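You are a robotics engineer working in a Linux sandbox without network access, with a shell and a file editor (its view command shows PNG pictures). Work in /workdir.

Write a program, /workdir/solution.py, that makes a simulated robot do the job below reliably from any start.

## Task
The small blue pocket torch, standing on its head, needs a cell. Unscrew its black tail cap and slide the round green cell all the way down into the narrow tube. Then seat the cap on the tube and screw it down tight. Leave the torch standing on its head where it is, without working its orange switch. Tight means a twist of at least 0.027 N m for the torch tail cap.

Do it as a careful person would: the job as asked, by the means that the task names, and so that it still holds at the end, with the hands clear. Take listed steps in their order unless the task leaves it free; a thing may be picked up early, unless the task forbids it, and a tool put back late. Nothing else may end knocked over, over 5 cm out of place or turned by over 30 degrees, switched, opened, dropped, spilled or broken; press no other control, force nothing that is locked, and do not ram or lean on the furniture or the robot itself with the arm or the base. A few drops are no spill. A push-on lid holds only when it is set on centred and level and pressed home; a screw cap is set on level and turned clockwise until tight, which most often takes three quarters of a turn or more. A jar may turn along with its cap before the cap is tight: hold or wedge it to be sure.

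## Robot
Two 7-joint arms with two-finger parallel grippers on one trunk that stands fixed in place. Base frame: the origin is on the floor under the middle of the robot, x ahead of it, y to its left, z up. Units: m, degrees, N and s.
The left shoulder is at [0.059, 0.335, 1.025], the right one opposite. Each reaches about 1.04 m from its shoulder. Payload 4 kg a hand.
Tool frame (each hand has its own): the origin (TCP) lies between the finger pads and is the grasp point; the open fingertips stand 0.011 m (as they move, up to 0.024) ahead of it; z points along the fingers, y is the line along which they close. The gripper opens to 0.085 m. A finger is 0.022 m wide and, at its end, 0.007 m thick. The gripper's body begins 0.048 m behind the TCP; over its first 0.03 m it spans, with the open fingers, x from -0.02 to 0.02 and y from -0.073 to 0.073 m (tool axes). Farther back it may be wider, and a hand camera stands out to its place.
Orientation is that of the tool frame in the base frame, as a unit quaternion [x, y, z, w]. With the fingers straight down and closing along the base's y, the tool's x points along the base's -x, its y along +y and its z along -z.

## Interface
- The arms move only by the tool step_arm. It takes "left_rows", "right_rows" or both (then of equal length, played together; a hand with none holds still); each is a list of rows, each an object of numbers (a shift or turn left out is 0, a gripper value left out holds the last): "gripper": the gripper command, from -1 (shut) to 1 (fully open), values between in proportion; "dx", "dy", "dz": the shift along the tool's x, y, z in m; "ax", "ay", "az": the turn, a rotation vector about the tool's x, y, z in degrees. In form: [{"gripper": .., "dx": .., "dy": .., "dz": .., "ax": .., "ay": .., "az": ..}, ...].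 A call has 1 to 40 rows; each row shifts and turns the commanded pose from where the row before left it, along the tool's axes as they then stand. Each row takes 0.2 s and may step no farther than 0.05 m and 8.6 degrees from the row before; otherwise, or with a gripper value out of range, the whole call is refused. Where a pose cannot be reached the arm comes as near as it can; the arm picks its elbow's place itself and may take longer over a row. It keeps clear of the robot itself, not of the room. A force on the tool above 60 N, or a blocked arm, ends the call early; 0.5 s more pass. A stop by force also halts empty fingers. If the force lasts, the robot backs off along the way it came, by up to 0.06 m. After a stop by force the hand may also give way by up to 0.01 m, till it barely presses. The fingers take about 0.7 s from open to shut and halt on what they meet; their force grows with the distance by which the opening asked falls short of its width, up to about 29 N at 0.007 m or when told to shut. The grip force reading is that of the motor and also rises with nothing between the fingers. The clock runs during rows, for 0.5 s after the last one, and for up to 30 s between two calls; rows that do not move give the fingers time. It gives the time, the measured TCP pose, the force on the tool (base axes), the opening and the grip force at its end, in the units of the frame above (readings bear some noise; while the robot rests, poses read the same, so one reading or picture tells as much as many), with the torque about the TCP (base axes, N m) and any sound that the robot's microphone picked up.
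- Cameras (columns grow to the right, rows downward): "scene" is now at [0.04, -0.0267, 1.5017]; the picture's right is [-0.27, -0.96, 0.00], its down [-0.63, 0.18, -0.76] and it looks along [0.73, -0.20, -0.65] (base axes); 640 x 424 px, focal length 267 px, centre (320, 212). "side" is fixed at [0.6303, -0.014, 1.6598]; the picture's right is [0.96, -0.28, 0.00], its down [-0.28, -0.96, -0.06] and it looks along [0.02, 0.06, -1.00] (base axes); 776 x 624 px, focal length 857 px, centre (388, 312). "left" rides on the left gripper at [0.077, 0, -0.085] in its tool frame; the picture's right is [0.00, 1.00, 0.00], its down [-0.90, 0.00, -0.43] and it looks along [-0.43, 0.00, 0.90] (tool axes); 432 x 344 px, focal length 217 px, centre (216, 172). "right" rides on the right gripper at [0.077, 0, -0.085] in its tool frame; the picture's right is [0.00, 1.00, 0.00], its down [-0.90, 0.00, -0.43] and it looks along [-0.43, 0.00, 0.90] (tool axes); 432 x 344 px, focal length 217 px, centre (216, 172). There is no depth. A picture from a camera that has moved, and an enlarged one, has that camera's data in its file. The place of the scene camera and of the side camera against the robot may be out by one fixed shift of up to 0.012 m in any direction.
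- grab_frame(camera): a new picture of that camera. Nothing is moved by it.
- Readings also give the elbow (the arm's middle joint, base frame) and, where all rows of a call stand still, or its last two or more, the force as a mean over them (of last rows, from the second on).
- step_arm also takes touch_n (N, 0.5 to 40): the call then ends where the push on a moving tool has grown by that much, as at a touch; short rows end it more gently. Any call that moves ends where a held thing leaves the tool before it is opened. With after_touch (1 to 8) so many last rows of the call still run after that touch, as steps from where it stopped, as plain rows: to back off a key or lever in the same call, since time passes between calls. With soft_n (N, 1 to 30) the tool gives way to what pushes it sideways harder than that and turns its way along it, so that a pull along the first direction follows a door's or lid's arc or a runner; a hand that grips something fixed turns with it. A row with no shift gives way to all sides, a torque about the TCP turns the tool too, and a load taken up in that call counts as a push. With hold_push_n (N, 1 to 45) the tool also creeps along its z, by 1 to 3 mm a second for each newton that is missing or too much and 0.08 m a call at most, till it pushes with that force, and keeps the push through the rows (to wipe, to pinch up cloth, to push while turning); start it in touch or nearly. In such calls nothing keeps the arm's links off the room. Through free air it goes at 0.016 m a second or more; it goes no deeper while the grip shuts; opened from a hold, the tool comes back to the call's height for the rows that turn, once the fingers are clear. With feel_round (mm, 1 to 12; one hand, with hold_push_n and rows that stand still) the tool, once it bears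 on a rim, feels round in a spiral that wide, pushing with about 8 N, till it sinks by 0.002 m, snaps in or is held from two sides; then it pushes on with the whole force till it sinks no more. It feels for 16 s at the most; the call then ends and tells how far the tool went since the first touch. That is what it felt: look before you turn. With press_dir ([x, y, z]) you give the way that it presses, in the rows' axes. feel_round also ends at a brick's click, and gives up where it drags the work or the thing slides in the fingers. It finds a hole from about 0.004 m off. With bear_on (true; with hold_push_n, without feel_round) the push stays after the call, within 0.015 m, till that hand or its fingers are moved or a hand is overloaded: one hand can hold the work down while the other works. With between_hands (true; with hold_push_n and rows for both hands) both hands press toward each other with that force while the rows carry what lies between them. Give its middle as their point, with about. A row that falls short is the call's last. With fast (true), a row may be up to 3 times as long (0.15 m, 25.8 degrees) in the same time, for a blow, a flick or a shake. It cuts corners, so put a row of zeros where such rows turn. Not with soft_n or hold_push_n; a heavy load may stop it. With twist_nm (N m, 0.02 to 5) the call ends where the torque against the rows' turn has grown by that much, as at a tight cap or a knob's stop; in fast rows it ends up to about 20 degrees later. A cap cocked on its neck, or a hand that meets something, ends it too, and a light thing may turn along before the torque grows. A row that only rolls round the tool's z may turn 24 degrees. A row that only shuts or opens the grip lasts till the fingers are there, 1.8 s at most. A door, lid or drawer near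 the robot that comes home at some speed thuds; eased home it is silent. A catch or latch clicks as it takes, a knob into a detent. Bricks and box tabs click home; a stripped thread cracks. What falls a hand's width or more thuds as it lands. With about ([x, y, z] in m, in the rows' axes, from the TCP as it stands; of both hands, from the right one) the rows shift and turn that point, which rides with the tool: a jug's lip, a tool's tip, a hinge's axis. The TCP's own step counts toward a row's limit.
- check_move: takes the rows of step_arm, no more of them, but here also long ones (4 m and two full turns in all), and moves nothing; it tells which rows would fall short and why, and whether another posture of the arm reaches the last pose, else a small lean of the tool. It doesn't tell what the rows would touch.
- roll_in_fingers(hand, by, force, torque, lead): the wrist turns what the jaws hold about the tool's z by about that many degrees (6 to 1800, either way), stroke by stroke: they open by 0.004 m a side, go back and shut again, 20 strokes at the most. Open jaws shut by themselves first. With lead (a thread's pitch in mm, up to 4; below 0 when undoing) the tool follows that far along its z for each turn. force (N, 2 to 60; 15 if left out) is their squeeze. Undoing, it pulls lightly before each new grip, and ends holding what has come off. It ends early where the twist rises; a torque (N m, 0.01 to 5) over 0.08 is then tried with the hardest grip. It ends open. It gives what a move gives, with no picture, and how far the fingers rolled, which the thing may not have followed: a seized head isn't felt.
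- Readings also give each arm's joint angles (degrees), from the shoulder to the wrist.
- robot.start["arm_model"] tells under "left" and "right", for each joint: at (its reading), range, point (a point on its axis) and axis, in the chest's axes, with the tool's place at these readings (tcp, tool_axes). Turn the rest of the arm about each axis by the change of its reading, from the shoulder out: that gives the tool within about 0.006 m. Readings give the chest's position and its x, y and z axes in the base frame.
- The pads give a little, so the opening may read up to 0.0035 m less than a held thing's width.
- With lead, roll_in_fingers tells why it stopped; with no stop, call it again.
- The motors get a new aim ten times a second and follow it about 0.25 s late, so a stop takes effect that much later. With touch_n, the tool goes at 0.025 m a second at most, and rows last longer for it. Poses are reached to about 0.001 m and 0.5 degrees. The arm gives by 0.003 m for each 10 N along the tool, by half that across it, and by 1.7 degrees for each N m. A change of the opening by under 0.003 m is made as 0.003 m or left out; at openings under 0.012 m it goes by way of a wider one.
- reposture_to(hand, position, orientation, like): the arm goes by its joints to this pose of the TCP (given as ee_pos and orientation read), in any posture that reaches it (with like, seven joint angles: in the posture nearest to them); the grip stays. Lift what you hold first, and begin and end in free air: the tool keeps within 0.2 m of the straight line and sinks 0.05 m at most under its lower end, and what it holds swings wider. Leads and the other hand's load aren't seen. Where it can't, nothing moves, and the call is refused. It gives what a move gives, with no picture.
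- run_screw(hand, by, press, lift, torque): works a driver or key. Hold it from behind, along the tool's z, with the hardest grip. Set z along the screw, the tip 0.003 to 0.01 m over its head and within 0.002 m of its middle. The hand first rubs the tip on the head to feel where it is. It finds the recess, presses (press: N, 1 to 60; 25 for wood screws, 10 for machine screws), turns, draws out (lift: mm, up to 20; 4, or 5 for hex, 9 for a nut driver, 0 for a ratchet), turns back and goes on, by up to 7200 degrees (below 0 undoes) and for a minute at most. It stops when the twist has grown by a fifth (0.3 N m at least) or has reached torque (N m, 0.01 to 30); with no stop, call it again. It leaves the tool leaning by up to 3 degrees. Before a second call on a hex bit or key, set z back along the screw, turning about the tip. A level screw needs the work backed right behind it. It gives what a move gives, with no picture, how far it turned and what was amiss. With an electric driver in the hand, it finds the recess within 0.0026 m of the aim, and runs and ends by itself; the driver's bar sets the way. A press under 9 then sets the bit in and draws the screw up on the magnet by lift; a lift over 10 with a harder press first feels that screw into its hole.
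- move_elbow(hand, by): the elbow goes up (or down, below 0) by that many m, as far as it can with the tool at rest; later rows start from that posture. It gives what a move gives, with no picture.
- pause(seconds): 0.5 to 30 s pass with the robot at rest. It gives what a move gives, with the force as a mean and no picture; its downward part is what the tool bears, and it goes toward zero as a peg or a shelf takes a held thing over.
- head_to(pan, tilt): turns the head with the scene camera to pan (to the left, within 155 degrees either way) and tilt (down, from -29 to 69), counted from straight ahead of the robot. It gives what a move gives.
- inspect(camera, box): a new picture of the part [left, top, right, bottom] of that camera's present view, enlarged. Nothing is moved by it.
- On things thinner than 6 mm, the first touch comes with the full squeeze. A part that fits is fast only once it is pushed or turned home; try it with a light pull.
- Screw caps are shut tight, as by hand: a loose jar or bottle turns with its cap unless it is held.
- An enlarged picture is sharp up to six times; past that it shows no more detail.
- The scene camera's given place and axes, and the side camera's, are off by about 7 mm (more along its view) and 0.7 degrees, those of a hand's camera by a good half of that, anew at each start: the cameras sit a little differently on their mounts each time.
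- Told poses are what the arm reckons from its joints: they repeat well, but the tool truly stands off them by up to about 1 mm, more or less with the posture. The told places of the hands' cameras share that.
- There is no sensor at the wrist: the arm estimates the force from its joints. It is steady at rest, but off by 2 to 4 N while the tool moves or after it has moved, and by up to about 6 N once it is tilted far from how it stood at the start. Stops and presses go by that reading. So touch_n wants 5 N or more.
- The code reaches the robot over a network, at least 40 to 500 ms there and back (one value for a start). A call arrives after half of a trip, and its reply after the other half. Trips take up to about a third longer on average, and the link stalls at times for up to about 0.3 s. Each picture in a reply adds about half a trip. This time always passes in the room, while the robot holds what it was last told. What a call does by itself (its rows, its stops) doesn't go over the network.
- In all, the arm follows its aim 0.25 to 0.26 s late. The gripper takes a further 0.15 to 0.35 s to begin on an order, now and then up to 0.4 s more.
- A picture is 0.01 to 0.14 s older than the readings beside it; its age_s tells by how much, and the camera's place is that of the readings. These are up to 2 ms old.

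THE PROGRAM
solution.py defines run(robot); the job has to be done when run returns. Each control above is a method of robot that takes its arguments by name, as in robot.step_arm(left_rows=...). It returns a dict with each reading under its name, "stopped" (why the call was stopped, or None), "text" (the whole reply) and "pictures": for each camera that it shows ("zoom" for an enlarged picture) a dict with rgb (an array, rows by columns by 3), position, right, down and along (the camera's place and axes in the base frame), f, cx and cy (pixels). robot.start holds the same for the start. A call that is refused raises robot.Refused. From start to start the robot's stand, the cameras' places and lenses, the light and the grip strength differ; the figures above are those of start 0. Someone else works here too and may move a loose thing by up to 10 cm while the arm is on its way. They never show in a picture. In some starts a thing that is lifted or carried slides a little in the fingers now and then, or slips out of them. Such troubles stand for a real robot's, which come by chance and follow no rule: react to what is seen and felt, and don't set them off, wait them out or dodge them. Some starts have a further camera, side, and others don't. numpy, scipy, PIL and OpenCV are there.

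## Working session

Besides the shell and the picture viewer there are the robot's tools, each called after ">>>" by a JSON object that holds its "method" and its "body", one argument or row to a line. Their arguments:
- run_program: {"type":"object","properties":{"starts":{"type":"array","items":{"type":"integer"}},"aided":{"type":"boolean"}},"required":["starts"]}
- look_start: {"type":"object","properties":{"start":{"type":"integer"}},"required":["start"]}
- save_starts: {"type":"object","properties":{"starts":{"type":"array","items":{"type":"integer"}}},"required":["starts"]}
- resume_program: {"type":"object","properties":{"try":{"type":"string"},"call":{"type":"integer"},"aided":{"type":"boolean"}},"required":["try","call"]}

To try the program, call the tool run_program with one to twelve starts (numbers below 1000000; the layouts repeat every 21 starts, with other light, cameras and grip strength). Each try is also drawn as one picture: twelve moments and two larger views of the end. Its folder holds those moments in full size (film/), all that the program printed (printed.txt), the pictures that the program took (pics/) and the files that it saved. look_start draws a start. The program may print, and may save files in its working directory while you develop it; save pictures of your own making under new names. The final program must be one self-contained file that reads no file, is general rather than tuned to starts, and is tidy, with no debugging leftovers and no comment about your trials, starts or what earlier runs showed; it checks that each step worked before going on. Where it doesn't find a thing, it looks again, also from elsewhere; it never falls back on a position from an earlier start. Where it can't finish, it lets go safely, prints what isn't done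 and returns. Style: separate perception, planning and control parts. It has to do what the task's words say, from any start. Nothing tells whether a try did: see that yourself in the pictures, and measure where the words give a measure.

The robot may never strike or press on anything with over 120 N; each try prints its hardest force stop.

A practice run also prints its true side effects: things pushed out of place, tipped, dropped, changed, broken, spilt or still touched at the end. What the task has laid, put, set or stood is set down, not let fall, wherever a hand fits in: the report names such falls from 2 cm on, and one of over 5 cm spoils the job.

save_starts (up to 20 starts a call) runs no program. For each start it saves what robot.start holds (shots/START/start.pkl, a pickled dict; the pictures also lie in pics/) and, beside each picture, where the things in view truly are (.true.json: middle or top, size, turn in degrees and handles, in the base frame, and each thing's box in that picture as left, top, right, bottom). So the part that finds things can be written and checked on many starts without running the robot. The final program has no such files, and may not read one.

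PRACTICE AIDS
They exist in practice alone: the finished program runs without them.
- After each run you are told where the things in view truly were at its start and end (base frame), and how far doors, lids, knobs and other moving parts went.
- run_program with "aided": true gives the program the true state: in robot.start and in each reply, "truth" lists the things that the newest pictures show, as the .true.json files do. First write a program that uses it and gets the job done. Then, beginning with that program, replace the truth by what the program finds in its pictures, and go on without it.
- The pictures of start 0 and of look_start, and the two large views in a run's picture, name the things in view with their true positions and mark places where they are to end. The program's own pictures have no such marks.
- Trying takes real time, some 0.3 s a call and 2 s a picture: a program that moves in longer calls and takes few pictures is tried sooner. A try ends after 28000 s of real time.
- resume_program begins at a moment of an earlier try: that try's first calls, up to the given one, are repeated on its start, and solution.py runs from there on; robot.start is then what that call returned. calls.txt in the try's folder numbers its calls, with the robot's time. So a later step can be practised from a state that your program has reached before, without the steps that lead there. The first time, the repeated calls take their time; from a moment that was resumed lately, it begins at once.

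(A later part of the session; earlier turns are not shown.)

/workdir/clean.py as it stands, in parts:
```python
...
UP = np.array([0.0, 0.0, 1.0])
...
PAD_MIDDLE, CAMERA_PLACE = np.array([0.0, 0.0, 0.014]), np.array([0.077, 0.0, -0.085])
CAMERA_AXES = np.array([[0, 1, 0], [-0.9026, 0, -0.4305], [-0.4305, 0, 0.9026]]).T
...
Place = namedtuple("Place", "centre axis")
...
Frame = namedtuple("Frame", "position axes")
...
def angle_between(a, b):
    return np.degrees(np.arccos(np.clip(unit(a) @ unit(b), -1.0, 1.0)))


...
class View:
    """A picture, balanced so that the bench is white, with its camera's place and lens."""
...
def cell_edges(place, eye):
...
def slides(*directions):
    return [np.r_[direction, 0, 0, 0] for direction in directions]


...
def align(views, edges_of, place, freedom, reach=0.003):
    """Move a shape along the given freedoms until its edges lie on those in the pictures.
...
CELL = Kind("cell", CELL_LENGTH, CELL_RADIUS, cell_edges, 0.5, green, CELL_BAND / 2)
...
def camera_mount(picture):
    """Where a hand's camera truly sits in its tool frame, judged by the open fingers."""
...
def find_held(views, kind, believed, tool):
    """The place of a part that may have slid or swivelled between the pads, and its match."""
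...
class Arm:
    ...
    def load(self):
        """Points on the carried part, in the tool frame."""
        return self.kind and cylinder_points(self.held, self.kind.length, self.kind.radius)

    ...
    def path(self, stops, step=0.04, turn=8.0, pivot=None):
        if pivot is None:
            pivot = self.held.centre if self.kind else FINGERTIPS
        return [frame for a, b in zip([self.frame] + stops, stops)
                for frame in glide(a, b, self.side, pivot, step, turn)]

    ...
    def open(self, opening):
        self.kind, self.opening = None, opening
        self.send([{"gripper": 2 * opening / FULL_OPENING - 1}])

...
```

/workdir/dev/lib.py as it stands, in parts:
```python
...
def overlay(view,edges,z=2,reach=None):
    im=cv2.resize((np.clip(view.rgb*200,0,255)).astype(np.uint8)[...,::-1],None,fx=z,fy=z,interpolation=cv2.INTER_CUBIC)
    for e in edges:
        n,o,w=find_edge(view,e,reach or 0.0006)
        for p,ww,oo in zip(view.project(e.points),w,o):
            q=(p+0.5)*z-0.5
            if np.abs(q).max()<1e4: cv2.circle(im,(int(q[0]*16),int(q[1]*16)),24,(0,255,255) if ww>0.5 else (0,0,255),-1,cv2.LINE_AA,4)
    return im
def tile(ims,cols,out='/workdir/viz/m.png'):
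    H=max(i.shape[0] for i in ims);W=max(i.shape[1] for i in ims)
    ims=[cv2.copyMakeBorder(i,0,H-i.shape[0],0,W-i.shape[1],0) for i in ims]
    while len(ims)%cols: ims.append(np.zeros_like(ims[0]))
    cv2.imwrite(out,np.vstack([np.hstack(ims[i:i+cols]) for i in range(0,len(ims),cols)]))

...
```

>>> {"method": "run_program", "body": {
  "starts": [62,63,64,65,66,67,68,69,70,71,72,73]
}}

```text
start 62: the program ran to its end; ended at 200 s after 170 calls; force stops 0; side effects: none; picture: runs/043_start62/film.png
truly, at the start (base frame, m): pocket torch middle [0.73, 0.05, 0.798], turned -90.0 degrees; rechargeable cell middle [0.71, -0.1, 0.767], turned 90.0 degrees; pocket torch tube top [0.73, 0.05, 0.79], turned -90.0 degrees; torch tail cap middle [0.73, 0.05, 0.844], turned -90.0 degrees; pocket torch switch middle [0.715, 0.05, 0.802], slid to -0.0 (shut 0.0, open 0.006)
truly, at the end (base frame, m): pocket torch middle [0.73, 0.051, 0.798], turned -100.0 degrees; rechargeable cell middle [0.731, 0.051, 0.815], turned 91.0 degrees; pocket torch tube top [0.73, 0.051, 0.79], turned -100.0 degrees; torch tail cap middle [0.73, 0.051, 0.844], turned -86.0 degrees; pocket torch switch middle [0.715, 0.053, 0.802], slid to -0.0 (shut 0.0, open 0.006); stylus middle [0.87, -0.351, 0.764], turned 75.0 degrees; torch reflector middle [0.961, -0.207, 0.777], turned -58.0 degrees; cell tester sliding contact middle [0.94, 0.445, 0.79], slid to 0.0 (shut 0.0, open 0.012); treble knob middle [0.899, 0.102, 0.771], turned to 50.0 degrees (shut -135.0, open 135.0); cell tester middle [0.96, 0.405, 0.776], turned -90.0 degrees; bass knob middle [0.904, 0.083, 0.771], turned to -0.0 degrees (shut -135.0, open 135.0); black lamp wire middle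 [0.989, -0.187, 0.782]; sponge middle [0.72, 0.65, 0.776]; red clip jaw middle [0.98, -0.129, 0.767], turned to -0.0 degrees (shut 0.0, open 14.0); yellow lamp wire middle [0.995, -0.197, 0.779]; red clip middle [0.979, -0.129, 0.764], turned 164.0 degrees
truly, parts that move: pocket torch switch slides from 0 (shut) to 6 (open) mm: -0 at the start, -0 to -0 on the way, -0 at the end; volume knob turns from 0 (shut) to 270 (open) degrees: 70 at the start, 70 to 70 on the way, 70 at the end; bass knob turns from -135 (shut) to 135 (open) degrees: -0 at the start, -0 to -0 on the way, -0 at the end; treble knob turns from -135 (shut) to 135 (open) degrees: 50 at the start, 50 to 50 on the way, 50 at the end; red clip jaw turns from 0 (shut) to 14 (open) degrees: -0 at the start, -0 to -0 on the way, -0 at the end; small black clip jaw turns from 0 (shut) to 14 (open) degrees: -0 at the start, -0 to -0 on the way, -0 at the end; cell tester sliding contact slides from 0 (shut) to 12 (open) mm: 0 at the start, 0 to 0 on the way, 0 at the end
The cell is in and the cap is tight.

start 63: the program ran to its end; ended at 218 s after 197 calls; force stops 0; side effects: none; picture: runs/043_start63/film.png
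truly, at the start (base frame, m): pocket torch middle [0.73, 0.1, 0.798], turned -90.0 degrees; rechargeable cell middle [0.71, -0.05, 0.767], turned 90.0 degrees; pocket torch tube top [0.73, 0.1, 0.79], turned -90.0 degrees; torch tail cap middle [0.73, 0.1, 0.844], turned -90.0 degrees
truly, at the end (base frame, m): pocket torch middle [0.73, 0.1, 0.798], turned -89.0 degrees; rechargeable cell middle [0.73, 0.099, 0.815], turned -110.0 degrees; pocket torch tube top [0.73, 0.1, 0.79], turned -89.0 degrees; torch tail cap middle [0.73, 0.1, 0.844], turned -74.0 degrees; pocket torch switch middle [0.715, 0.1, 0.802], slid to -0.0 (shut 0.0, open 0.006); stylus middle [0.87, -0.3, 0.764], turned 75.0 degrees; torch reflector middle [0.961, -0.157, 0.777], turned -58.0 degrees; cell tester sliding contact middle [0.94, 0.495, 0.79], slid to 0.0 (shut 0.0, open 0.012); treble knob middle [0.899, 0.152, 0.771], turned to 50.0 degrees (shut -135.0, open 135.0); cell tester middle [0.96, 0.455, 0.776], turned -90.0 degrees; bass knob middle [0.904, 0.133, 0.771], turned to -0.0 degrees (shut -135.0, open 135.0); black lamp wire middle [0.989, -0.137, 0.782]; sponge middle [0.72, 0.7, 0.776]; red clip jaw middle [0.98, -0.078, 0.767], turned to -0.0 degrees (shut 0.0, open 14.0); yellow lamp wire middle [0.995, -0.147, 0.779]; red lamp wire middle [0.998, -0.15, 0.781]
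truly, parts that move: pocket torch switch slides from 0 (shut) to 6 (open) mm: -0 at the start, -0 to -0 on the way, -0 at the end; volume knob turns from 0 (shut) to 270 (open) degrees: 70 at the start, 70 to 70 on the way, 70 at the end; bass knob turns from -135 (shut) to 135 (open) degrees: -0 at the start, -0 to -0 on the way, -0 at the end; treble knob turns from -135 (shut) to 135 (open) degrees: 50 at the start, 50 to 50 on the way, 50 at the end; red clip jaw turns from 0 (shut) to 14 (open) degrees: -0 at the start, -0 to -0 on the way, -0 at the end; small black clip jaw turns from 0 (shut) to 14 (open) degrees: -0 at the start, -0 to -0 on the way, -0 at the end; cell tester sliding contact slides from 0 (shut) to 12 (open) mm: 0 at the start, 0 to 0 on the way, 0 at the end
Setback: the cell wasn't where it had been.
The cell is in and the cap is tight.

start 64: the program ran to its end; ended at 230 s after 197 calls; force stops 0; side effects: none; picture: runs/043_start64/film.png
truly, at the start (base frame, m): pocket torch middle [0.68, 0.1, 0.798], turned -90.0 degrees; rechargeable cell middle [0.66, -0.05, 0.767], turned 90.0 degrees; pocket torch tube top [0.68, 0.1, 0.79], turned -90.0 degrees; torch tail cap middle [0.68, 0.1, 0.844], turned -90.0 degrees; pocket torch switch middle [0.665, 0.1, 0.802], slid to -0.0 (shut 0.0, open 0.006)
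truly, at the end (base frame, m): pocket torch middle [0.68, 0.1, 0.798], turned -89.0 degrees; rechargeable cell middle [0.68, 0.1, 0.815], turned 162.0 degrees; pocket torch tube top [0.68, 0.1, 0.79], turned -89.0 degrees; torch tail cap middle [0.68, 0.1, 0.844], turned -73.0 degrees; pocket torch switch middle [0.665, 0.1, 0.802], slid to -0.0 (shut 0.0, open 0.006); stylus middle [0.82, -0.301, 0.764], turned 75.0 degrees; torch reflector middle [0.911, -0.157, 0.777], turned -58.0 degrees; cell tester sliding contact middle [0.89, 0.495, 0.79], slid to 0.0 (shut 0.0, open 0.012); treble knob middle [0.849, 0.152, 0.771], turned to 50.0 degrees (shut -135.0, open 135.0); cell tester middle [0.91, 0.455, 0.776], turned -90.0 degrees; bass knob middle [0.854, 0.133, 0.771], turned to -0.0 degrees (shut -135.0, open 135.0); black lamp wire middle [0.939, -0.137, 0.782]; sponge middle [0.67, 0.7, 0.776]; red clip jaw middle [0.93, -0.079, 0.767], turned to -0.0 degrees (shut 0.0, open 14.0); yellow lamp wire middle [0.945, -0.147, 0.779]; red lamp wire middle [0.948, -0.15, 0.781]
truly, parts that move: pocket torch switch slides from 0 (shut) to 6 (open) mm: -0 at the start, -0 to -0 on the way, -0 at the end; treble knob turns from -135 (shut) to 135 (open) degrees: 50 at the start, 50 to 50 on the way, 50 at the end; bass knob turns from -135 (shut) to 135 (open) degrees: -0 at the start, -0 to -0 on the way, -0 at the end; volume knob turns from 0 (shut) to 270 (open) degrees: 70 at the start, 70 to 70 on the way, 70 at the end; red clip jaw turns from 0 (shut) to 14 (open) degrees: -0 at the start, -0 to -0 on the way, -0 at the end; small black clip jaw turns from 0 (shut) to 14 (open) degrees: -0 at the start, -0 to -0 on the way, -0 at the end; cell tester sliding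 contact slides from 0 (shut) to 12 (open) mm: 0 at the start, 0 to 0 on the way, 0 at the end
Setback: the cell wasn't where it had been.
Setback: the cell slipped out of the fingers.
The cell is in and the cap is tight.

start 65: the program ran to its end; ended at 211 s after 189 calls; force stops 0; side effects: none; picture: runs/043_start65/film.png
truly, at the start (base frame, m): pocket torch middle [0.73, 0.05, 0.798], turned -90.0 degrees; rechargeable cell middle [0.71, -0.1, 0.767], turned 90.0 degrees; pocket torch tube top [0.73, 0.05, 0.79], turned -90.0 degrees; torch tail cap middle [0.73, 0.05, 0.844], turned -90.0 degrees; pocket torch switch middle [0.715, 0.05, 0.802], slid to -0.0 (shut 0.0, open 0.006)
truly, at the end (base frame, m): pocket torch middle [0.73, 0.051, 0.798], turned -85.0 degrees; rechargeable cell middle [0.73, 0.052, 0.815], turned 128.0 degrees; pocket torch tube top [0.73, 0.051, 0.79], turned -85.0 degrees; torch tail cap middle [0.73, 0.051, 0.844], turned -72.0 degrees; pocket torch switch middle [0.715, 0.05, 0.802], slid to -0.0 (shut 0.0, open 0.006); stylus middle [0.87, -0.351, 0.764], turned 75.0 degrees; torch reflector middle [0.961, -0.207, 0.777], turned -58.0 degrees; cell tester sliding contact middle [0.94, 0.445, 0.79], slid to 0.0 (shut 0.0, open 0.012); treble knob middle [0.899, 0.102, 0.771], turned to 50.0 degrees (shut -135.0, open 135.0); cell tester middle [0.96, 0.405, 0.776], turned -90.0 degrees; bass knob middle [0.904, 0.083, 0.771], turned to -0.0 degrees (shut -135.0, open 135.0); black lamp wire middle [0.989, -0.187, 0.782]; sponge middle [0.72, 0.65, 0.776]; red clip jaw middle [0.98, -0.129, 0.767], turned to -0.0 degrees (shut 0.0, open 14.0); yellow lamp wire middle [0.995, -0.197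, 0.779]; red clip middle [0.979, -0.129, 0.764], turned 164.0 degrees
truly, parts that move: pocket torch switch slides from 0 (shut) to 6 (open) mm: -0 at the start, -0 to -0 on the way, -0 at the end; treble knob turns from -135 (shut) to 135 (open) degrees: 50 at the start, 50 to 50 on the way, 50 at the end; bass knob turns from -135 (shut) to 135 (open) degrees: -0 at the start, -0 to -0 on the way, -0 at the end; volume knob turns from 0 (shut) to 270 (open) degrees: 70 at the start, 70 to 70 on the way, 70 at the end; red clip jaw turns from 0 (shut) to 14 (open) degrees: -0 at the start, -0 to -0 on the way, -0 at the end; cell tester sliding contact slides from 0 (shut) to 12 (open) mm: 0 at the start, 0 to 0 on the way, 0 at the end; small black clip jaw turns from 0 (shut) to 14 (open) degrees: -0 at the start, -0 to -0 on the way, -0 at the end
Setback: the cell wasn't where it had been.
The cell is in and the cap is tight.

start 66: the program ran to its end; ended at 384 s after 286 calls; force stops 0; side effects: none; picture: runs/043_start66/film.png
truly, at the start (base frame, m): pocket torch middle [0.73, 0.1, 0.798], turned -90.0 degrees; rechargeable cell middle [0.71, -0.05, 0.767], turned 90.0 degrees; pocket torch tube top [0.73, 0.1, 0.79], turned -90.0 degrees; torch tail cap middle [0.73, 0.1, 0.844], turned -90.0 degrees; pocket torch switch middle [0.715, 0.1, 0.802], slid to -0.0 (shut 0.0, open 0.006)
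truly, at the end (base frame, m): pocket torch middle [0.73, 0.1, 0.798], turned -89.0 degrees; rechargeable cell middle [0.73, 0.1, 0.815], turned -117.0 degrees; pocket torch tube top [0.73, 0.1, 0.79], turned -89.0 degrees; torch tail cap middle [0.73, 0.1, 0.844], turned -76.0 degrees; pocket torch switch middle [0.715, 0.099, 0.802], slid to -0.0 (shut 0.0, open 0.006); stylus middle [0.87, -0.301, 0.764], turned 75.0 degrees; torch reflector middle [0.961, -0.157, 0.777], turned -58.0 degrees; treble knob middle [0.899, 0.152, 0.771], turned to 50.0 degrees (shut -135.0, open 135.0); cell tester middle [0.96, 0.455, 0.776], turned -90.0 degrees; bass knob middle [0.904, 0.133, 0.771], turned to -0.0 degrees (shut -135.0, open 135.0); black lamp wire middle [0.989, -0.137, 0.782]; sponge middle [0.72, 0.7, 0.776]; red clip jaw middle [0.98, -0.079, 0.767], turned to -0.0 degrees (shut 0.0, open 14.0); yellow lamp wire middle [0.995, -0.147, 0.779]; red clip middle [0.979, -0.079, 0.764], turned 164.0 degrees; red lamp wire middle [0.998, -0.15, 0.781]
truly, parts that move: pocket torch switch slides from 0 (shut) to 6 (open) mm: -0 at the start, -0 to -0 on the way, -0 at the end; bass knob turns from -135 (shut) to 135 (open) degrees: -0 at the start, -0 to -0 on the way, -0 at the end; treble knob turns from -135 (shut) to 135 (open) degrees: 50 at the start, 50 to 50 on the way, 50 at the end; volume knob turns from 0 (shut) to 270 (open) degrees: 70 at the start, 70 to 70 on the way, 70 at the end; red clip jaw turns from 0 (shut) to 14 (open) degrees: -0 at the start, -0 to -0 on the way, -0 at the end; small black clip jaw turns from 0 (shut) to 14 (open) degrees: -0 at the start, -0 to -0 on the way, -0 at the end
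Setback: the cell slipped out of the fingers.
Setback: the cell couldn't be made out in the fingers.
Setback: the cell couldn't be made out in the fingers.
Setback: the cell has slid too far in the fingers.
The cell is in and the cap is tight.

start 67: the program ran to its end; ended at 201 s after 175 calls; force stops 0; side effects: none; picture: runs/043_start67/film.png
truly, at the start (base frame, m): pocket torch middle [0.68, 0.1, 0.798], turned -90.0 degrees; rechargeable cell middle [0.66, -0.05, 0.767], turned 90.0 degrees; pocket torch tube top [0.68, 0.1, 0.79], turned -90.0 degrees; torch tail cap middle [0.68, 0.1, 0.844], turned -90.0 degrees; pocket torch switch middle [0.665, 0.1, 0.802], slid to -0.0 (shut 0.0, open 0.006)
truly, at the end (base frame, m): pocket torch middle [0.68, 0.1, 0.798], turned -89.0 degrees; rechargeable cell middle [0.68, 0.1, 0.815], turned 165.0 degrees; pocket torch tube top [0.68, 0.1, 0.79], turned -89.0 degrees; torch tail cap middle [0.68, 0.1, 0.844], turned -75.0 degrees; pocket torch switch middle [0.665, 0.1, 0.802], slid to -0.0 (shut 0.0, open 0.006); stylus middle [0.82, -0.301, 0.764], turned 75.0 degrees; torch reflector middle [0.911, -0.157, 0.777], turned -58.0 degrees; cell tester sliding contact middle [0.89, 0.495, 0.79], slid to 0.0 (shut 0.0, open 0.012); treble knob middle [0.849, 0.152, 0.771], turned to 50.0 degrees (shut -135.0, open 135.0); cell tester middle [0.91, 0.455, 0.776], turned -90.0 degrees; bass knob middle [0.854, 0.133, 0.771], turned to -0.0 degrees (shut -135.0, open 135.0); black lamp wire middle [0.939, -0.137, 0.782]; sponge middle [0.67, 0.7, 0.776]; red clip jaw middle [0.93, -0.079, 0.767], turned to -0.0 degrees (shut 0.0, open 14.0); yellow lamp wire middle [0.945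, -0.147, 0.779]; red clip middle [0.929, -0.079, 0.764], turned 164.0 degrees
truly, parts that move: pocket torch switch slides from 0 (shut) to 6 (open) mm: -0 at the start, -0 to -0 on the way, -0 at the end; bass knob turns from -135 (shut) to 135 (open) degrees: -0 at the start, -0 to -0 on the way, -0 at the end; volume knob turns from 0 (shut) to 270 (open) degrees: 70 at the start, 70 to 70 on the way, 70 at the end; treble knob turns from -135 (shut) to 135 (open) degrees: 50 at the start, 50 to 50 on the way, 50 at the end; red clip jaw turns from 0 (shut) to 14 (open) degrees: -0 at the start, -0 to -0 on the way, -0 at the end; small black clip jaw turns from 0 (shut) to 14 (open) degrees: -0 at the start, -0 to -0 on the way, -0 at the end; cell tester sliding contact slides from 0 (shut) to 12 (open) mm: 0 at the start, 0 to 0 on the way, 0 at the end
The cell is in and the cap is tight.

start 68: the program ran to its end; ended at 241 s after 186 calls; force stops 0; side effects: none; picture: runs/043_start68/film.png
truly, at the start (base frame, m): pocket torch middle [0.73, 0.05, 0.798], turned -90.0 degrees; rechargeable cell middle [0.71, -0.1, 0.767], turned 90.0 degrees; pocket torch tube top [0.73, 0.05, 0.79], turned -90.0 degrees; torch tail cap middle [0.73, 0.05, 0.844], turned -90.0 degrees; pocket torch switch middle [0.715, 0.05, 0.802], slid to -0.0 (shut 0.0, open 0.006)
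truly, at the end (base frame, m): pocket torch middle [0.73, 0.053, 0.798], turned -99.0 degrees; rechargeable cell middle [0.73, 0.052, 0.815], turned 176.0 degrees; pocket torch tube top [0.73, 0.053, 0.79], turned -99.0 degrees; torch tail cap middle [0.73, 0.053, 0.844], turned -85.0 degrees; pocket torch switch middle [0.715, 0.055, 0.802], slid to -0.0 (shut 0.0, open 0.006); stylus middle [0.87, -0.35, 0.764], turned 75.0 degrees; torch reflector middle [0.961, -0.207, 0.777], turned -58.0 degrees; cell tester sliding contact middle [0.94, 0.445, 0.79], slid to 0.0 (shut 0.0, open 0.012); treble knob middle [0.899, 0.102, 0.771], turned to 50.0 degrees (shut -135.0, open 135.0); cell tester middle [0.96, 0.405, 0.776], turned -90.0 degrees; bass knob middle [0.904, 0.083, 0.771], turned to -0.0 degrees (shut -135.0, open 135.0); black lamp wire middle [0.989, -0.187, 0.782]; sponge middle [0.72, 0.65, 0.776]; red clip jaw middle [0.98, -0.128, 0.767], turned to -0.0 degrees (shut 0.0, open 14.0); yellow lamp wire middle [0.995, -0.197, 0.779]; red lamp wire middle [0.998, -0.2, 0.781]
truly, parts that move: pocket torch switch slides from 0 (shut) to 6 (open) mm: -0 at the start, -0 to -0 on the way, -0 at the end; bass knob turns from -135 (shut) to 135 (open) degrees: -0 at the start, -0 to -0 on the way, -0 at the end; volume knob turns from 0 (shut) to 270 (open) degrees: 70 at the start, 70 to 70 on the way, 70 at the end; treble knob turns from -135 (shut) to 135 (open) degrees: 50 at the start, 50 to 50 on the way, 50 at the end; red clip jaw turns from 0 (shut) to 14 (open) degrees: -0 at the start, -0 to -0 on the way, -0 at the end; small black clip jaw turns from 0 (shut) to 14 (open) degrees: -0 at the start, -0 to -0 on the way, -0 at the end; cell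 tester sliding contact slides from 0 (shut) to 12 (open) mm: 0 at the start, 0 to 0 on the way, 0 at the end
Setback: the cell wasn't where it had been.
The cell is in and the cap is tight.

start 69: the program ran to its end; ended at 174 s after 170 calls; force stops 0; side effects: none; picture: runs/043_start69/film.png
truly, at the start (base frame, m): pocket torch middle [0.73, 0.1, 0.798], turned -90.0 degrees; rechargeable cell middle [0.71, -0.05, 0.767], turned 90.0 degrees; pocket torch tube top [0.73, 0.1, 0.79], turned -90.0 degrees; torch tail cap middle [0.73, 0.1, 0.844], turned -90.0 degrees; pocket torch switch middle [0.715, 0.1, 0.802], slid to -0.0 (shut 0.0, open 0.006)
truly, at the end (base frame, m): pocket torch middle [0.73, 0.1, 0.798], turned -88.0 degrees; rechargeable cell middle [0.731, 0.1, 0.815], turned 131.0 degrees; pocket torch tube top [0.73, 0.1, 0.79], turned -88.0 degrees; torch tail cap middle [0.73, 0.1, 0.844], turned -75.0 degrees; pocket torch switch middle [0.715, 0.099, 0.802], slid to -0.0 (shut 0.0, open 0.006); stylus middle [0.87, -0.301, 0.764], turned 75.0 degrees; torch reflector middle [0.961, -0.157, 0.777], turned -58.0 degrees; treble knob middle [0.899, 0.152, 0.771], turned to 50.0 degrees (shut -135.0, open 135.0); cell tester middle [0.96, 0.455, 0.776], turned -90.0 degrees; bass knob middle [0.904, 0.133, 0.771], turned to -0.0 degrees (shut -135.0, open 135.0); black lamp wire middle [0.989, -0.137, 0.782]; sponge middle [0.72, 0.7, 0.776]; red clip jaw middle [0.98, -0.079, 0.767], turned to -0.0 degrees (shut 0.0, open 14.0); yellow lamp wire middle [0.995, -0.147, 0.779]; red clip middle [0.979, -0.079, 0.764], turned 164.0 degrees; red lamp wire middle [0.998, -0.15, 0.781]
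truly, parts that move: pocket torch switch slides from 0 (shut) to 6 (open) mm: -0 at the start, -0 to -0 on the way, -0 at the end; volume knob turns from 0 (shut) to 270 (open) degrees: 70 at the start, 70 to 70 on the way, 70 at the end; bass knob turns from -135 (shut) to 135 (open) degrees: -0 at the start, -0 to -0 on the way, -0 at the end; treble knob turns from -135 (shut) to 135 (open) degrees: 50 at the start, 50 to 50 on the way, 50 at the end; red clip jaw turns from 0 (shut) to 14 (open) degrees: -0 at the start, -0 to -0 on the way, -0 at the end; small black clip jaw turns from 0 (shut) to 14 (open) degrees: -0 at the start, -0 to -0 on the way, -0 at the end
The cell is in and the cap is tight.

start 70: the program ran to its end; ended at 211 s after 170 calls; force stops 0; side effects: none; picture: runs/043_start70/film.png
truly, at the start (base frame, m): pocket torch middle [0.68, 0.1, 0.798], turned -90.0 degrees; rechargeable cell middle [0.66, -0.05, 0.767], turned 90.0 degrees; pocket torch tube top [0.68, 0.1, 0.79], turned -90.0 degrees; torch tail cap middle [0.68, 0.1, 0.844], turned -90.0 degrees; pocket torch switch middle [0.665, 0.1, 0.802], slid to -0.0 (shut 0.0, open 0.006)
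truly, at the end (base frame, m): pocket torch middle [0.68, 0.099, 0.798], turned -88.0 degrees; rechargeable cell middle [0.68, 0.099, 0.815], turned -155.0 degrees; pocket torch tube top [0.68, 0.099, 0.79], turned -88.0 degrees; torch tail cap middle [0.68, 0.099, 0.844], turned -73.0 degrees; pocket torch switch middle [0.665, 0.099, 0.802], slid to -0.0 (shut 0.0, open 0.006); stylus middle [0.82, -0.301, 0.764], turned 75.0 degrees; torch reflector middle [0.911, -0.157, 0.777], turned -58.0 degrees; treble knob middle [0.849, 0.152, 0.771], turned to 50.0 degrees (shut -135.0, open 135.0); cell tester middle [0.91, 0.455, 0.776], turned -90.0 degrees; bass knob middle [0.854, 0.133, 0.771], turned to -0.0 degrees (shut -135.0, open 135.0); black lamp wire middle [0.939, -0.137, 0.782]; sponge middle [0.67, 0.7, 0.776]; red clip jaw middle [0.93, -0.079, 0.767], turned to -0.0 degrees (shut 0.0, open 14.0); yellow lamp wire middle [0.945, -0.147, 0.779]; red clip middle [0.929, -0.079, 0.764], turned 164.0 degrees; red lamp wire middle [0.948, -0.15, 0.781]
truly, parts that move: pocket torch switch slides from 0 (shut) to 6 (open) mm: -0 at the start, -0 to -0 on the way, -0 at the end; bass knob turns from -135 (shut) to 135 (open) degrees: -0 at the start, -0 to -0 on the way, -0 at the end; treble knob turns from -135 (shut) to 135 (open) degrees: 50 at the start, 50 to 50 on the way, 50 at the end; volume knob turns from 0 (shut) to 270 (open) degrees: 70 at the start, 70 to 70 on the way, 70 at the end; red clip jaw turns from 0 (shut) to 14 (open) degrees: -0 at the start, -0 to -0 on the way, -0 at the end; small black clip jaw turns from 0 (shut) to 14 (open) degrees: -0 at the start, -0 to -0 on the way, -0 at the end
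The cell is in and the cap is tight.

start 71: the program ran to its end; ended at 182 s after 173 calls; force stops 0; side effects: none; picture: runs/043_start71/film.png
truly, at the start (base frame, m): pocket torch middle [0.73, 0.05, 0.798], turned -90.0 degrees; rechargeable cell middle [0.71, -0.1, 0.767], turned 90.0 degrees; pocket torch tube top [0.73, 0.05, 0.79], turned -90.0 degrees; torch tail cap middle [0.73, 0.05, 0.844], turned -90.0 degrees; pocket torch switch middle [0.715, 0.05, 0.802], slid to -0.0 (shut 0.0, open 0.006)
truly, at the end (base frame, m): pocket torch middle [0.73, 0.05, 0.798], turned -90.0 degrees; rechargeable cell middle [0.731, 0.05, 0.815], turned 161.0 degrees; pocket torch tube top [0.73, 0.05, 0.79], turned -90.0 degrees; torch tail cap middle [0.73, 0.05, 0.844], turned -75.0 degrees; pocket torch switch middle [0.715, 0.05, 0.802], slid to -0.0 (shut 0.0, open 0.006); stylus middle [0.87, -0.351, 0.764], turned 75.0 degrees; torch reflector middle [0.961, -0.207, 0.777], turned -58.0 degrees; cell tester sliding contact middle [0.94, 0.445, 0.79], slid to 0.0 (shut 0.0, open 0.012); treble knob middle [0.899, 0.102, 0.771], turned to 50.0 degrees (shut -135.0, open 135.0); cell tester middle [0.96, 0.405, 0.776], turned -90.0 degrees; bass knob middle [0.904, 0.083, 0.771], turned to -0.0 degrees (shut -135.0, open 135.0); black lamp wire middle [0.989, -0.187, 0.782]; sponge middle [0.72, 0.65, 0.776]; red clip jaw middle [0.98, -0.129, 0.767], turned to -0.0 degrees (shut 0.0, open 14.0); yellow lamp wire middle [0.995, -0.197, 0.779]; red clip middle [0.979, -0.129, 0.764], turned 164.0 degrees
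truly, parts that move: pocket torch switch slides from 0 (shut) to 6 (open) mm: -0 at the start, -0 to -0 on the way, -0 at the end; bass knob turns from -135 (shut) to 135 (open) degrees: -0 at the start, -0 to -0 on the way, -0 at the end; volume knob turns from 0 (shut) to 270 (open) degrees: 70 at the start, 70 to 70 on the way, 70 at the end; treble knob turns from -135 (shut) to 135 (open) degrees: 50 at the start, 50 to 50 on the way, 50 at the end; red clip jaw turns from 0 (shut) to 14 (open) degrees: -0 at the start, -0 to -0 on the way, -0 at the end; small black clip jaw turns from 0 (shut) to 14 (open) degrees: -0 at the start, -0 to -0 on the way, -0 at the end; cell tester sliding contact slides from 0 (shut) to 12 (open) mm: 0 at the start, 0 to 0 on the way, 0 at the end
The cell is in and the cap is tight.

start 72: the program ran to its end; ended at 220 s after 170 calls; force stops 0; side effects: none; picture: runs/043_start72/film.png
truly, at the start (base frame, m): pocket torch middle [0.73, 0.1, 0.798], turned -90.0 degrees; rechargeable cell middle [0.71, -0.05, 0.767], turned 90.0 degrees; pocket torch tube top [0.73, 0.1, 0.79], turned -90.0 degrees; torch tail cap middle [0.73, 0.1, 0.844], turned -90.0 degrees; pocket torch switch middle [0.715, 0.1, 0.802], slid to -0.0 (shut 0.0, open 0.006)
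truly, at the end (base frame, m): pocket torch middle [0.729, 0.102, 0.798], turned -102.0 degrees; rechargeable cell middle [0.729, 0.102, 0.815], turned 162.0 degrees; pocket torch tube top [0.729, 0.102, 0.79], turned -102.0 degrees; torch tail cap middle [0.729, 0.102, 0.844], turned -88.0 degrees; pocket torch switch middle [0.715, 0.105, 0.802], slid to -0.0 (shut 0.0, open 0.006); stylus middle [0.87, -0.301, 0.764], turned 75.0 degrees; torch reflector middle [0.961, -0.157, 0.777], turned -58.0 degrees; cell tester sliding contact middle [0.94, 0.495, 0.79], slid to 0.0 (shut 0.0, open 0.012); treble knob middle [0.899, 0.152, 0.771], turned to 50.0 degrees (shut -135.0, open 135.0); cell tester middle [0.96, 0.455, 0.776], turned -90.0 degrees; bass knob middle [0.904, 0.133, 0.771], turned to -0.0 degrees (shut -135.0, open 135.0); black lamp wire middle [0.989, -0.137, 0.782]; sponge middle [0.72, 0.7, 0.776]; red clip jaw middle [0.98, -0.079, 0.767], turned to -0.0 degrees (shut 0.0, open 14.0); yellow lamp wire middle [0.995, -0.147, 0.779]; red clip middle [0.979, -0.079, 0.764], turned 164.0 degrees
truly, parts that move: pocket torch switch slides from 0 (shut) to 6 (open) mm: -0 at the start, -0 to -0 on the way, -0 at the end; volume knob turns from 0 (shut) to 270 (open) degrees: 70 at the start, 70 to 70 on the way, 70 at the end; bass knob turns from -135 (shut) to 135 (open) degrees: -0 at the start, -0 to -0 on the way, -0 at the end; treble knob turns from -135 (shut) to 135 (open) degrees: 50 at the start, 50 to 50 on the way, 50 at the end; red clip jaw turns from 0 (shut) to 14 (open) degrees: -0 at the start, -0 to -0 on the way, -0 at the end; cell tester sliding contact slides from 0 (shut) to 12 (open) mm: 0 at the start, 0 to 0 on the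 way, 0 at the end; small black clip jaw turns from 0 (shut) to 14 (open) degrees: -0 at the start, -0 to -0 on the way, -0 at the end
The cell is in and the cap is tight.

start 73: the program ran to its end; ended at 294 s after 230 calls; force stops 0; side effects: none; picture: runs/043_start73/film.png
truly, at the start (base frame, m): pocket torch middle [0.68, 0.1, 0.798], turned -90.0 degrees; rechargeable cell middle [0.66, -0.05, 0.767], turned 90.0 degrees; pocket torch tube top [0.68, 0.1, 0.79], turned -90.0 degrees; torch tail cap middle [0.68, 0.1, 0.844], turned -90.0 degrees; pocket torch switch middle [0.665, 0.1, 0.802], slid to -0.0 (shut 0.0, open 0.006)
truly, at the end (base frame, m): pocket torch middle [0.68, 0.101, 0.798], turned -87.0 degrees; rechargeable cell middle [0.68, 0.101, 0.815], turned 102.0 degrees; pocket torch tube top [0.68, 0.101, 0.79], turned -87.0 degrees; torch tail cap middle [0.68, 0.101, 0.844], turned -88.0 degrees; pocket torch switch middle [0.665, 0.1, 0.802], slid to -0.0 (shut 0.0, open 0.006); stylus middle [0.82, -0.301, 0.764], turned 75.0 degrees; torch reflector middle [0.911, -0.157, 0.777], turned -58.0 degrees; cell tester sliding contact middle [0.89, 0.495, 0.79], slid to 0.0 (shut 0.0, open 0.012); treble knob middle [0.849, 0.152, 0.771], turned to 50.0 degrees (shut -135.0, open 135.0); cell tester middle [0.91, 0.455, 0.776], turned -90.0 degrees; bass knob middle [0.854, 0.133, 0.771], turned to -0.0 degrees (shut -135.0, open 135.0); black lamp wire middle [0.939, -0.137, 0.782]; sponge middle [0.67, 0.7, 0.776]; red clip jaw middle [0.93, -0.079, 0.767], turned to -0.0 degrees (shut 0.0, open 14.0); yellow lamp wire middle [0.945, -0.147, 0.779]; red clip middle [0.929, -0.079, 0.764], turned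 164.0 degrees
truly, parts that move: pocket torch switch slides from 0 (shut) to 6 (open) mm: -0 at the start, -0 to -0 on the way, -0 at the end; bass knob turns from -135 (shut) to 135 (open) degrees: -0 at the start, -0 to -0 on the way, -0 at the end; volume knob turns from 0 (shut) to 270 (open) degrees: 70 at the start, 70 to 70 on the way, 70 at the end; treble knob turns from -135 (shut) to 135 (open) degrees: 50 at the start, 50 to 50 on the way, 50 at the end; red clip jaw turns from 0 (shut) to 14 (open) degrees: -0 at the start, -0 to -0 on the way, -0 at the end; cell tester sliding contact slides from 0 (shut) to 12 (open) mm: 0 at the start, 0 to 0 on the way, 0 at the end; small black clip jaw turns from 0 (shut) to 14 (open) degrees: -0 at the start, -0 to -0 on the way, -0 at the end
Setback: the cell wasn't where it had been.
Setback: the cell slipped out of the fingers.
Setback: the cap slipped out of the fingers.
The cell is in and the cap is tight.
```

```bash
cd /workdir && cat > dev/sheet.py <<'EOF'
import sys,cv2,numpy as np,glob,os
from lib import tile
run=sys.argv[1]; z=float(sys.argv[2]); a,b=int(sys.argv[3]),int(sys.argv[4]); ims=[]
for f in sorted(glob.glob(f'/workdir/runs/{run}/pics/*.png')):
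    n=int(os.path.basename(f)[:3])
    if a<=n<=b:
        im=cv2.resize(cv2.imread(f),(int(432*z),int(344*z)),interpolation=cv2.INTER_AREA); cv2.putText(im,str(n),(4,14),0,0.5,(255,0,0),1); ims.append(im)
print(len(ims)); tile(ims,min(len(ims),int(1800/(432*z))))
EOF
cd dev && python sheet.py 043_start66 0.45 65 245
```

```text
51
```

View /workdir/viz/m.png

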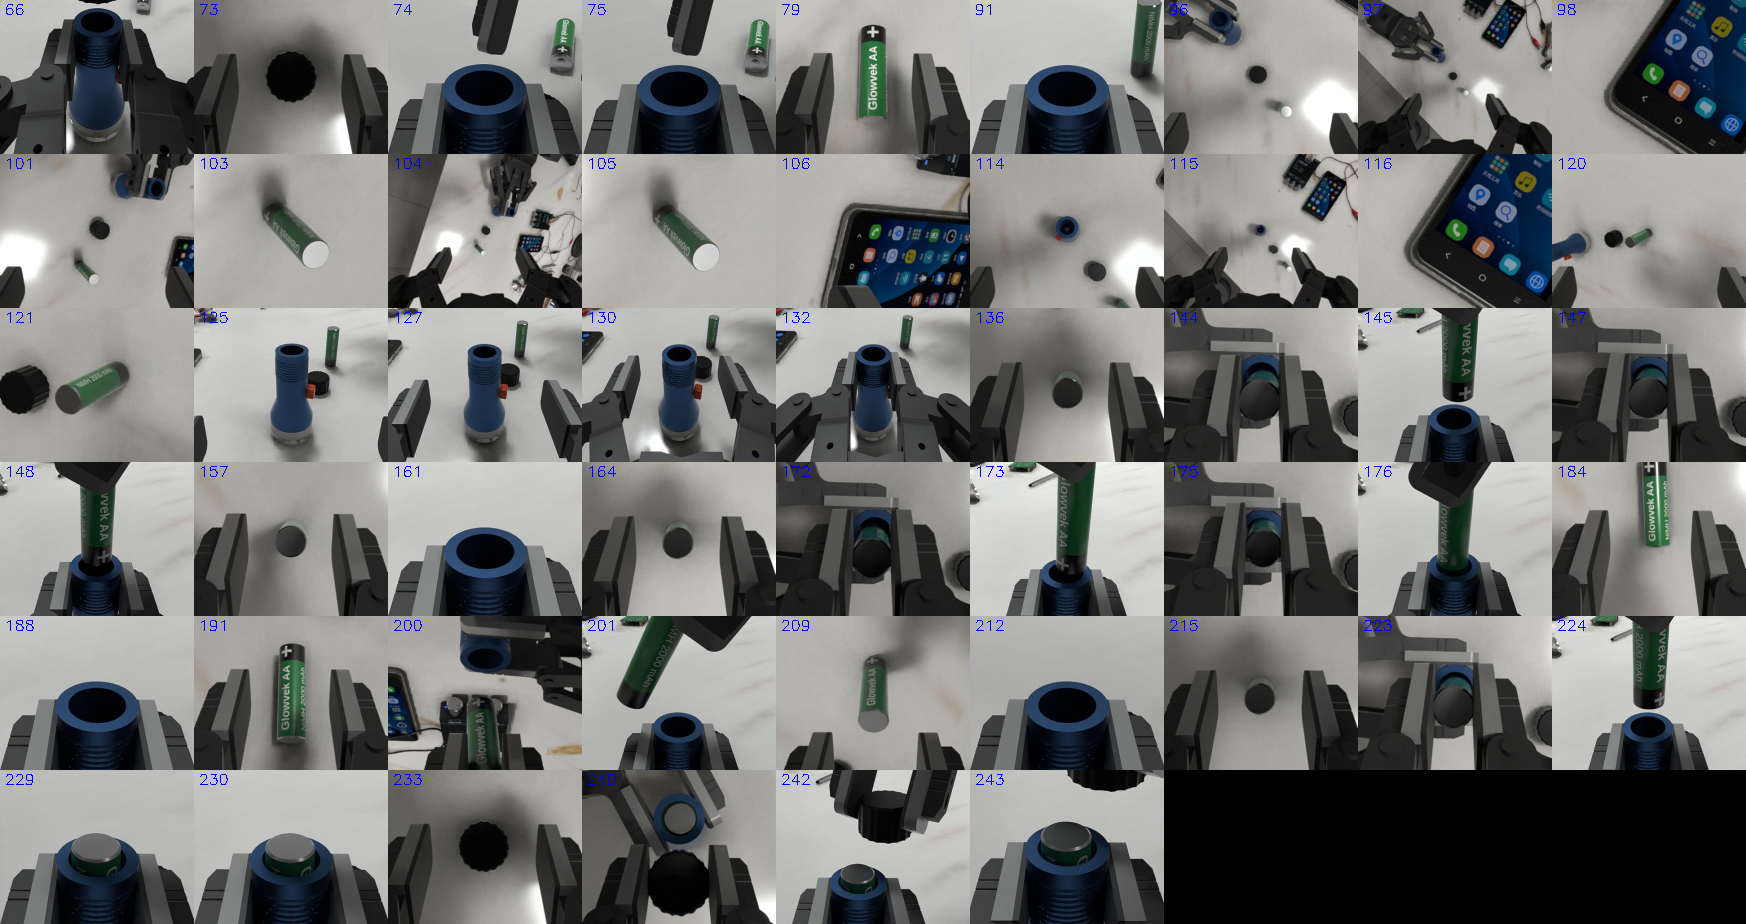

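```bash
cd /workdir/dev && cat >> lib.py <<'EOF'

def P(run,n):
    f=glob.glob(f'/workdir/runs/{run}/pics/{n:03d}_*.png')[0]; p=json.load(open(f[:-3]+'json')); p['rgb']=cv2.imread(f)[...,::-1].copy(); return p
def PV(run,n,mount):
    p=P(run,n); told=np.column_stack([p['right'],p['down'],p['along']]); axes=Rotation.from_matrix(told@CAMERA_AXES.T).as_matrix(); pos=np.array(p['position'])-axes@CAMERA_PLACE
    v=View(p,pos+axes@mount.position,axes@mount.axes); v.tool=Frame(pos,axes); return v
def mounts(run): return camera_mount(P(run,1))[0],camera_mount(P(run,2))[0]
EOF
cat > e12.py <<'EOF'
from lib import *
run='043_start66'; ml,mr=mounts(run); mouth=Place(np.array([0.73,0.1,0.836]),UP); ims=[]
for a,h in ((144,12),(147,4),(172,12),(175,4),(223,12)):
    vs=[PV(run,a,mr),PV(run,a+1,ml)]
    for v in vs:
        for _ in range(2):
            s,m=align([v],mouth_edges,mouth,slides(*v.axes.T[:2]),0.004)
            if m>0.15: v.origin=v.origin+mouth.centre-s.centre
    b=Place(mouth.centre+(h/1000+0.025)*UP,UP)
    s,m=find_held(vs,CELL,b,vs[0].tool)
    per=[align([v],cell_edges,s,slides(UP),0.0007)[1] for v in vs]
    print(a,(s.centre-0.025*s.axis-mouth.centre)*1000,round(angle_between(s.axis,UP),1),round(m,2),np.round(per,2),[sum(len(e.points) for e in cell_edges(s,v.origin)) for v in vs],np.round(vs[0].tool.position*1000))
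    ims.append(np.vstack([overlay(v,cell_edges(s,v.origin),1) for v in vs]))
tile(ims[:4],4)
EOF
python e12.py
```

```text
144 [-2.33  1.76 15.05] 3.1 0.36 [0.35 0.37] [65, 81] [725.  98. 910.]
147 [-0.15  2.58  6.3 ] 2.6 0.29 [0.29 0.28] [68, 78] [726.  98. 901.]
172 [-3.    1.33  5.26] 0.0 0.36 [0.14 0.56] [62, 78] [725.  99. 909.]
175 [-0.22  0.42 17.06] 0.0 0.2 [0.34 0.12] [62, 92] [728.  98. 896.]
223 [-0.23  1.34 14.75] 0.8 0.46 [0.35 0.55] [60, 79] [725.  98. 910.]
```

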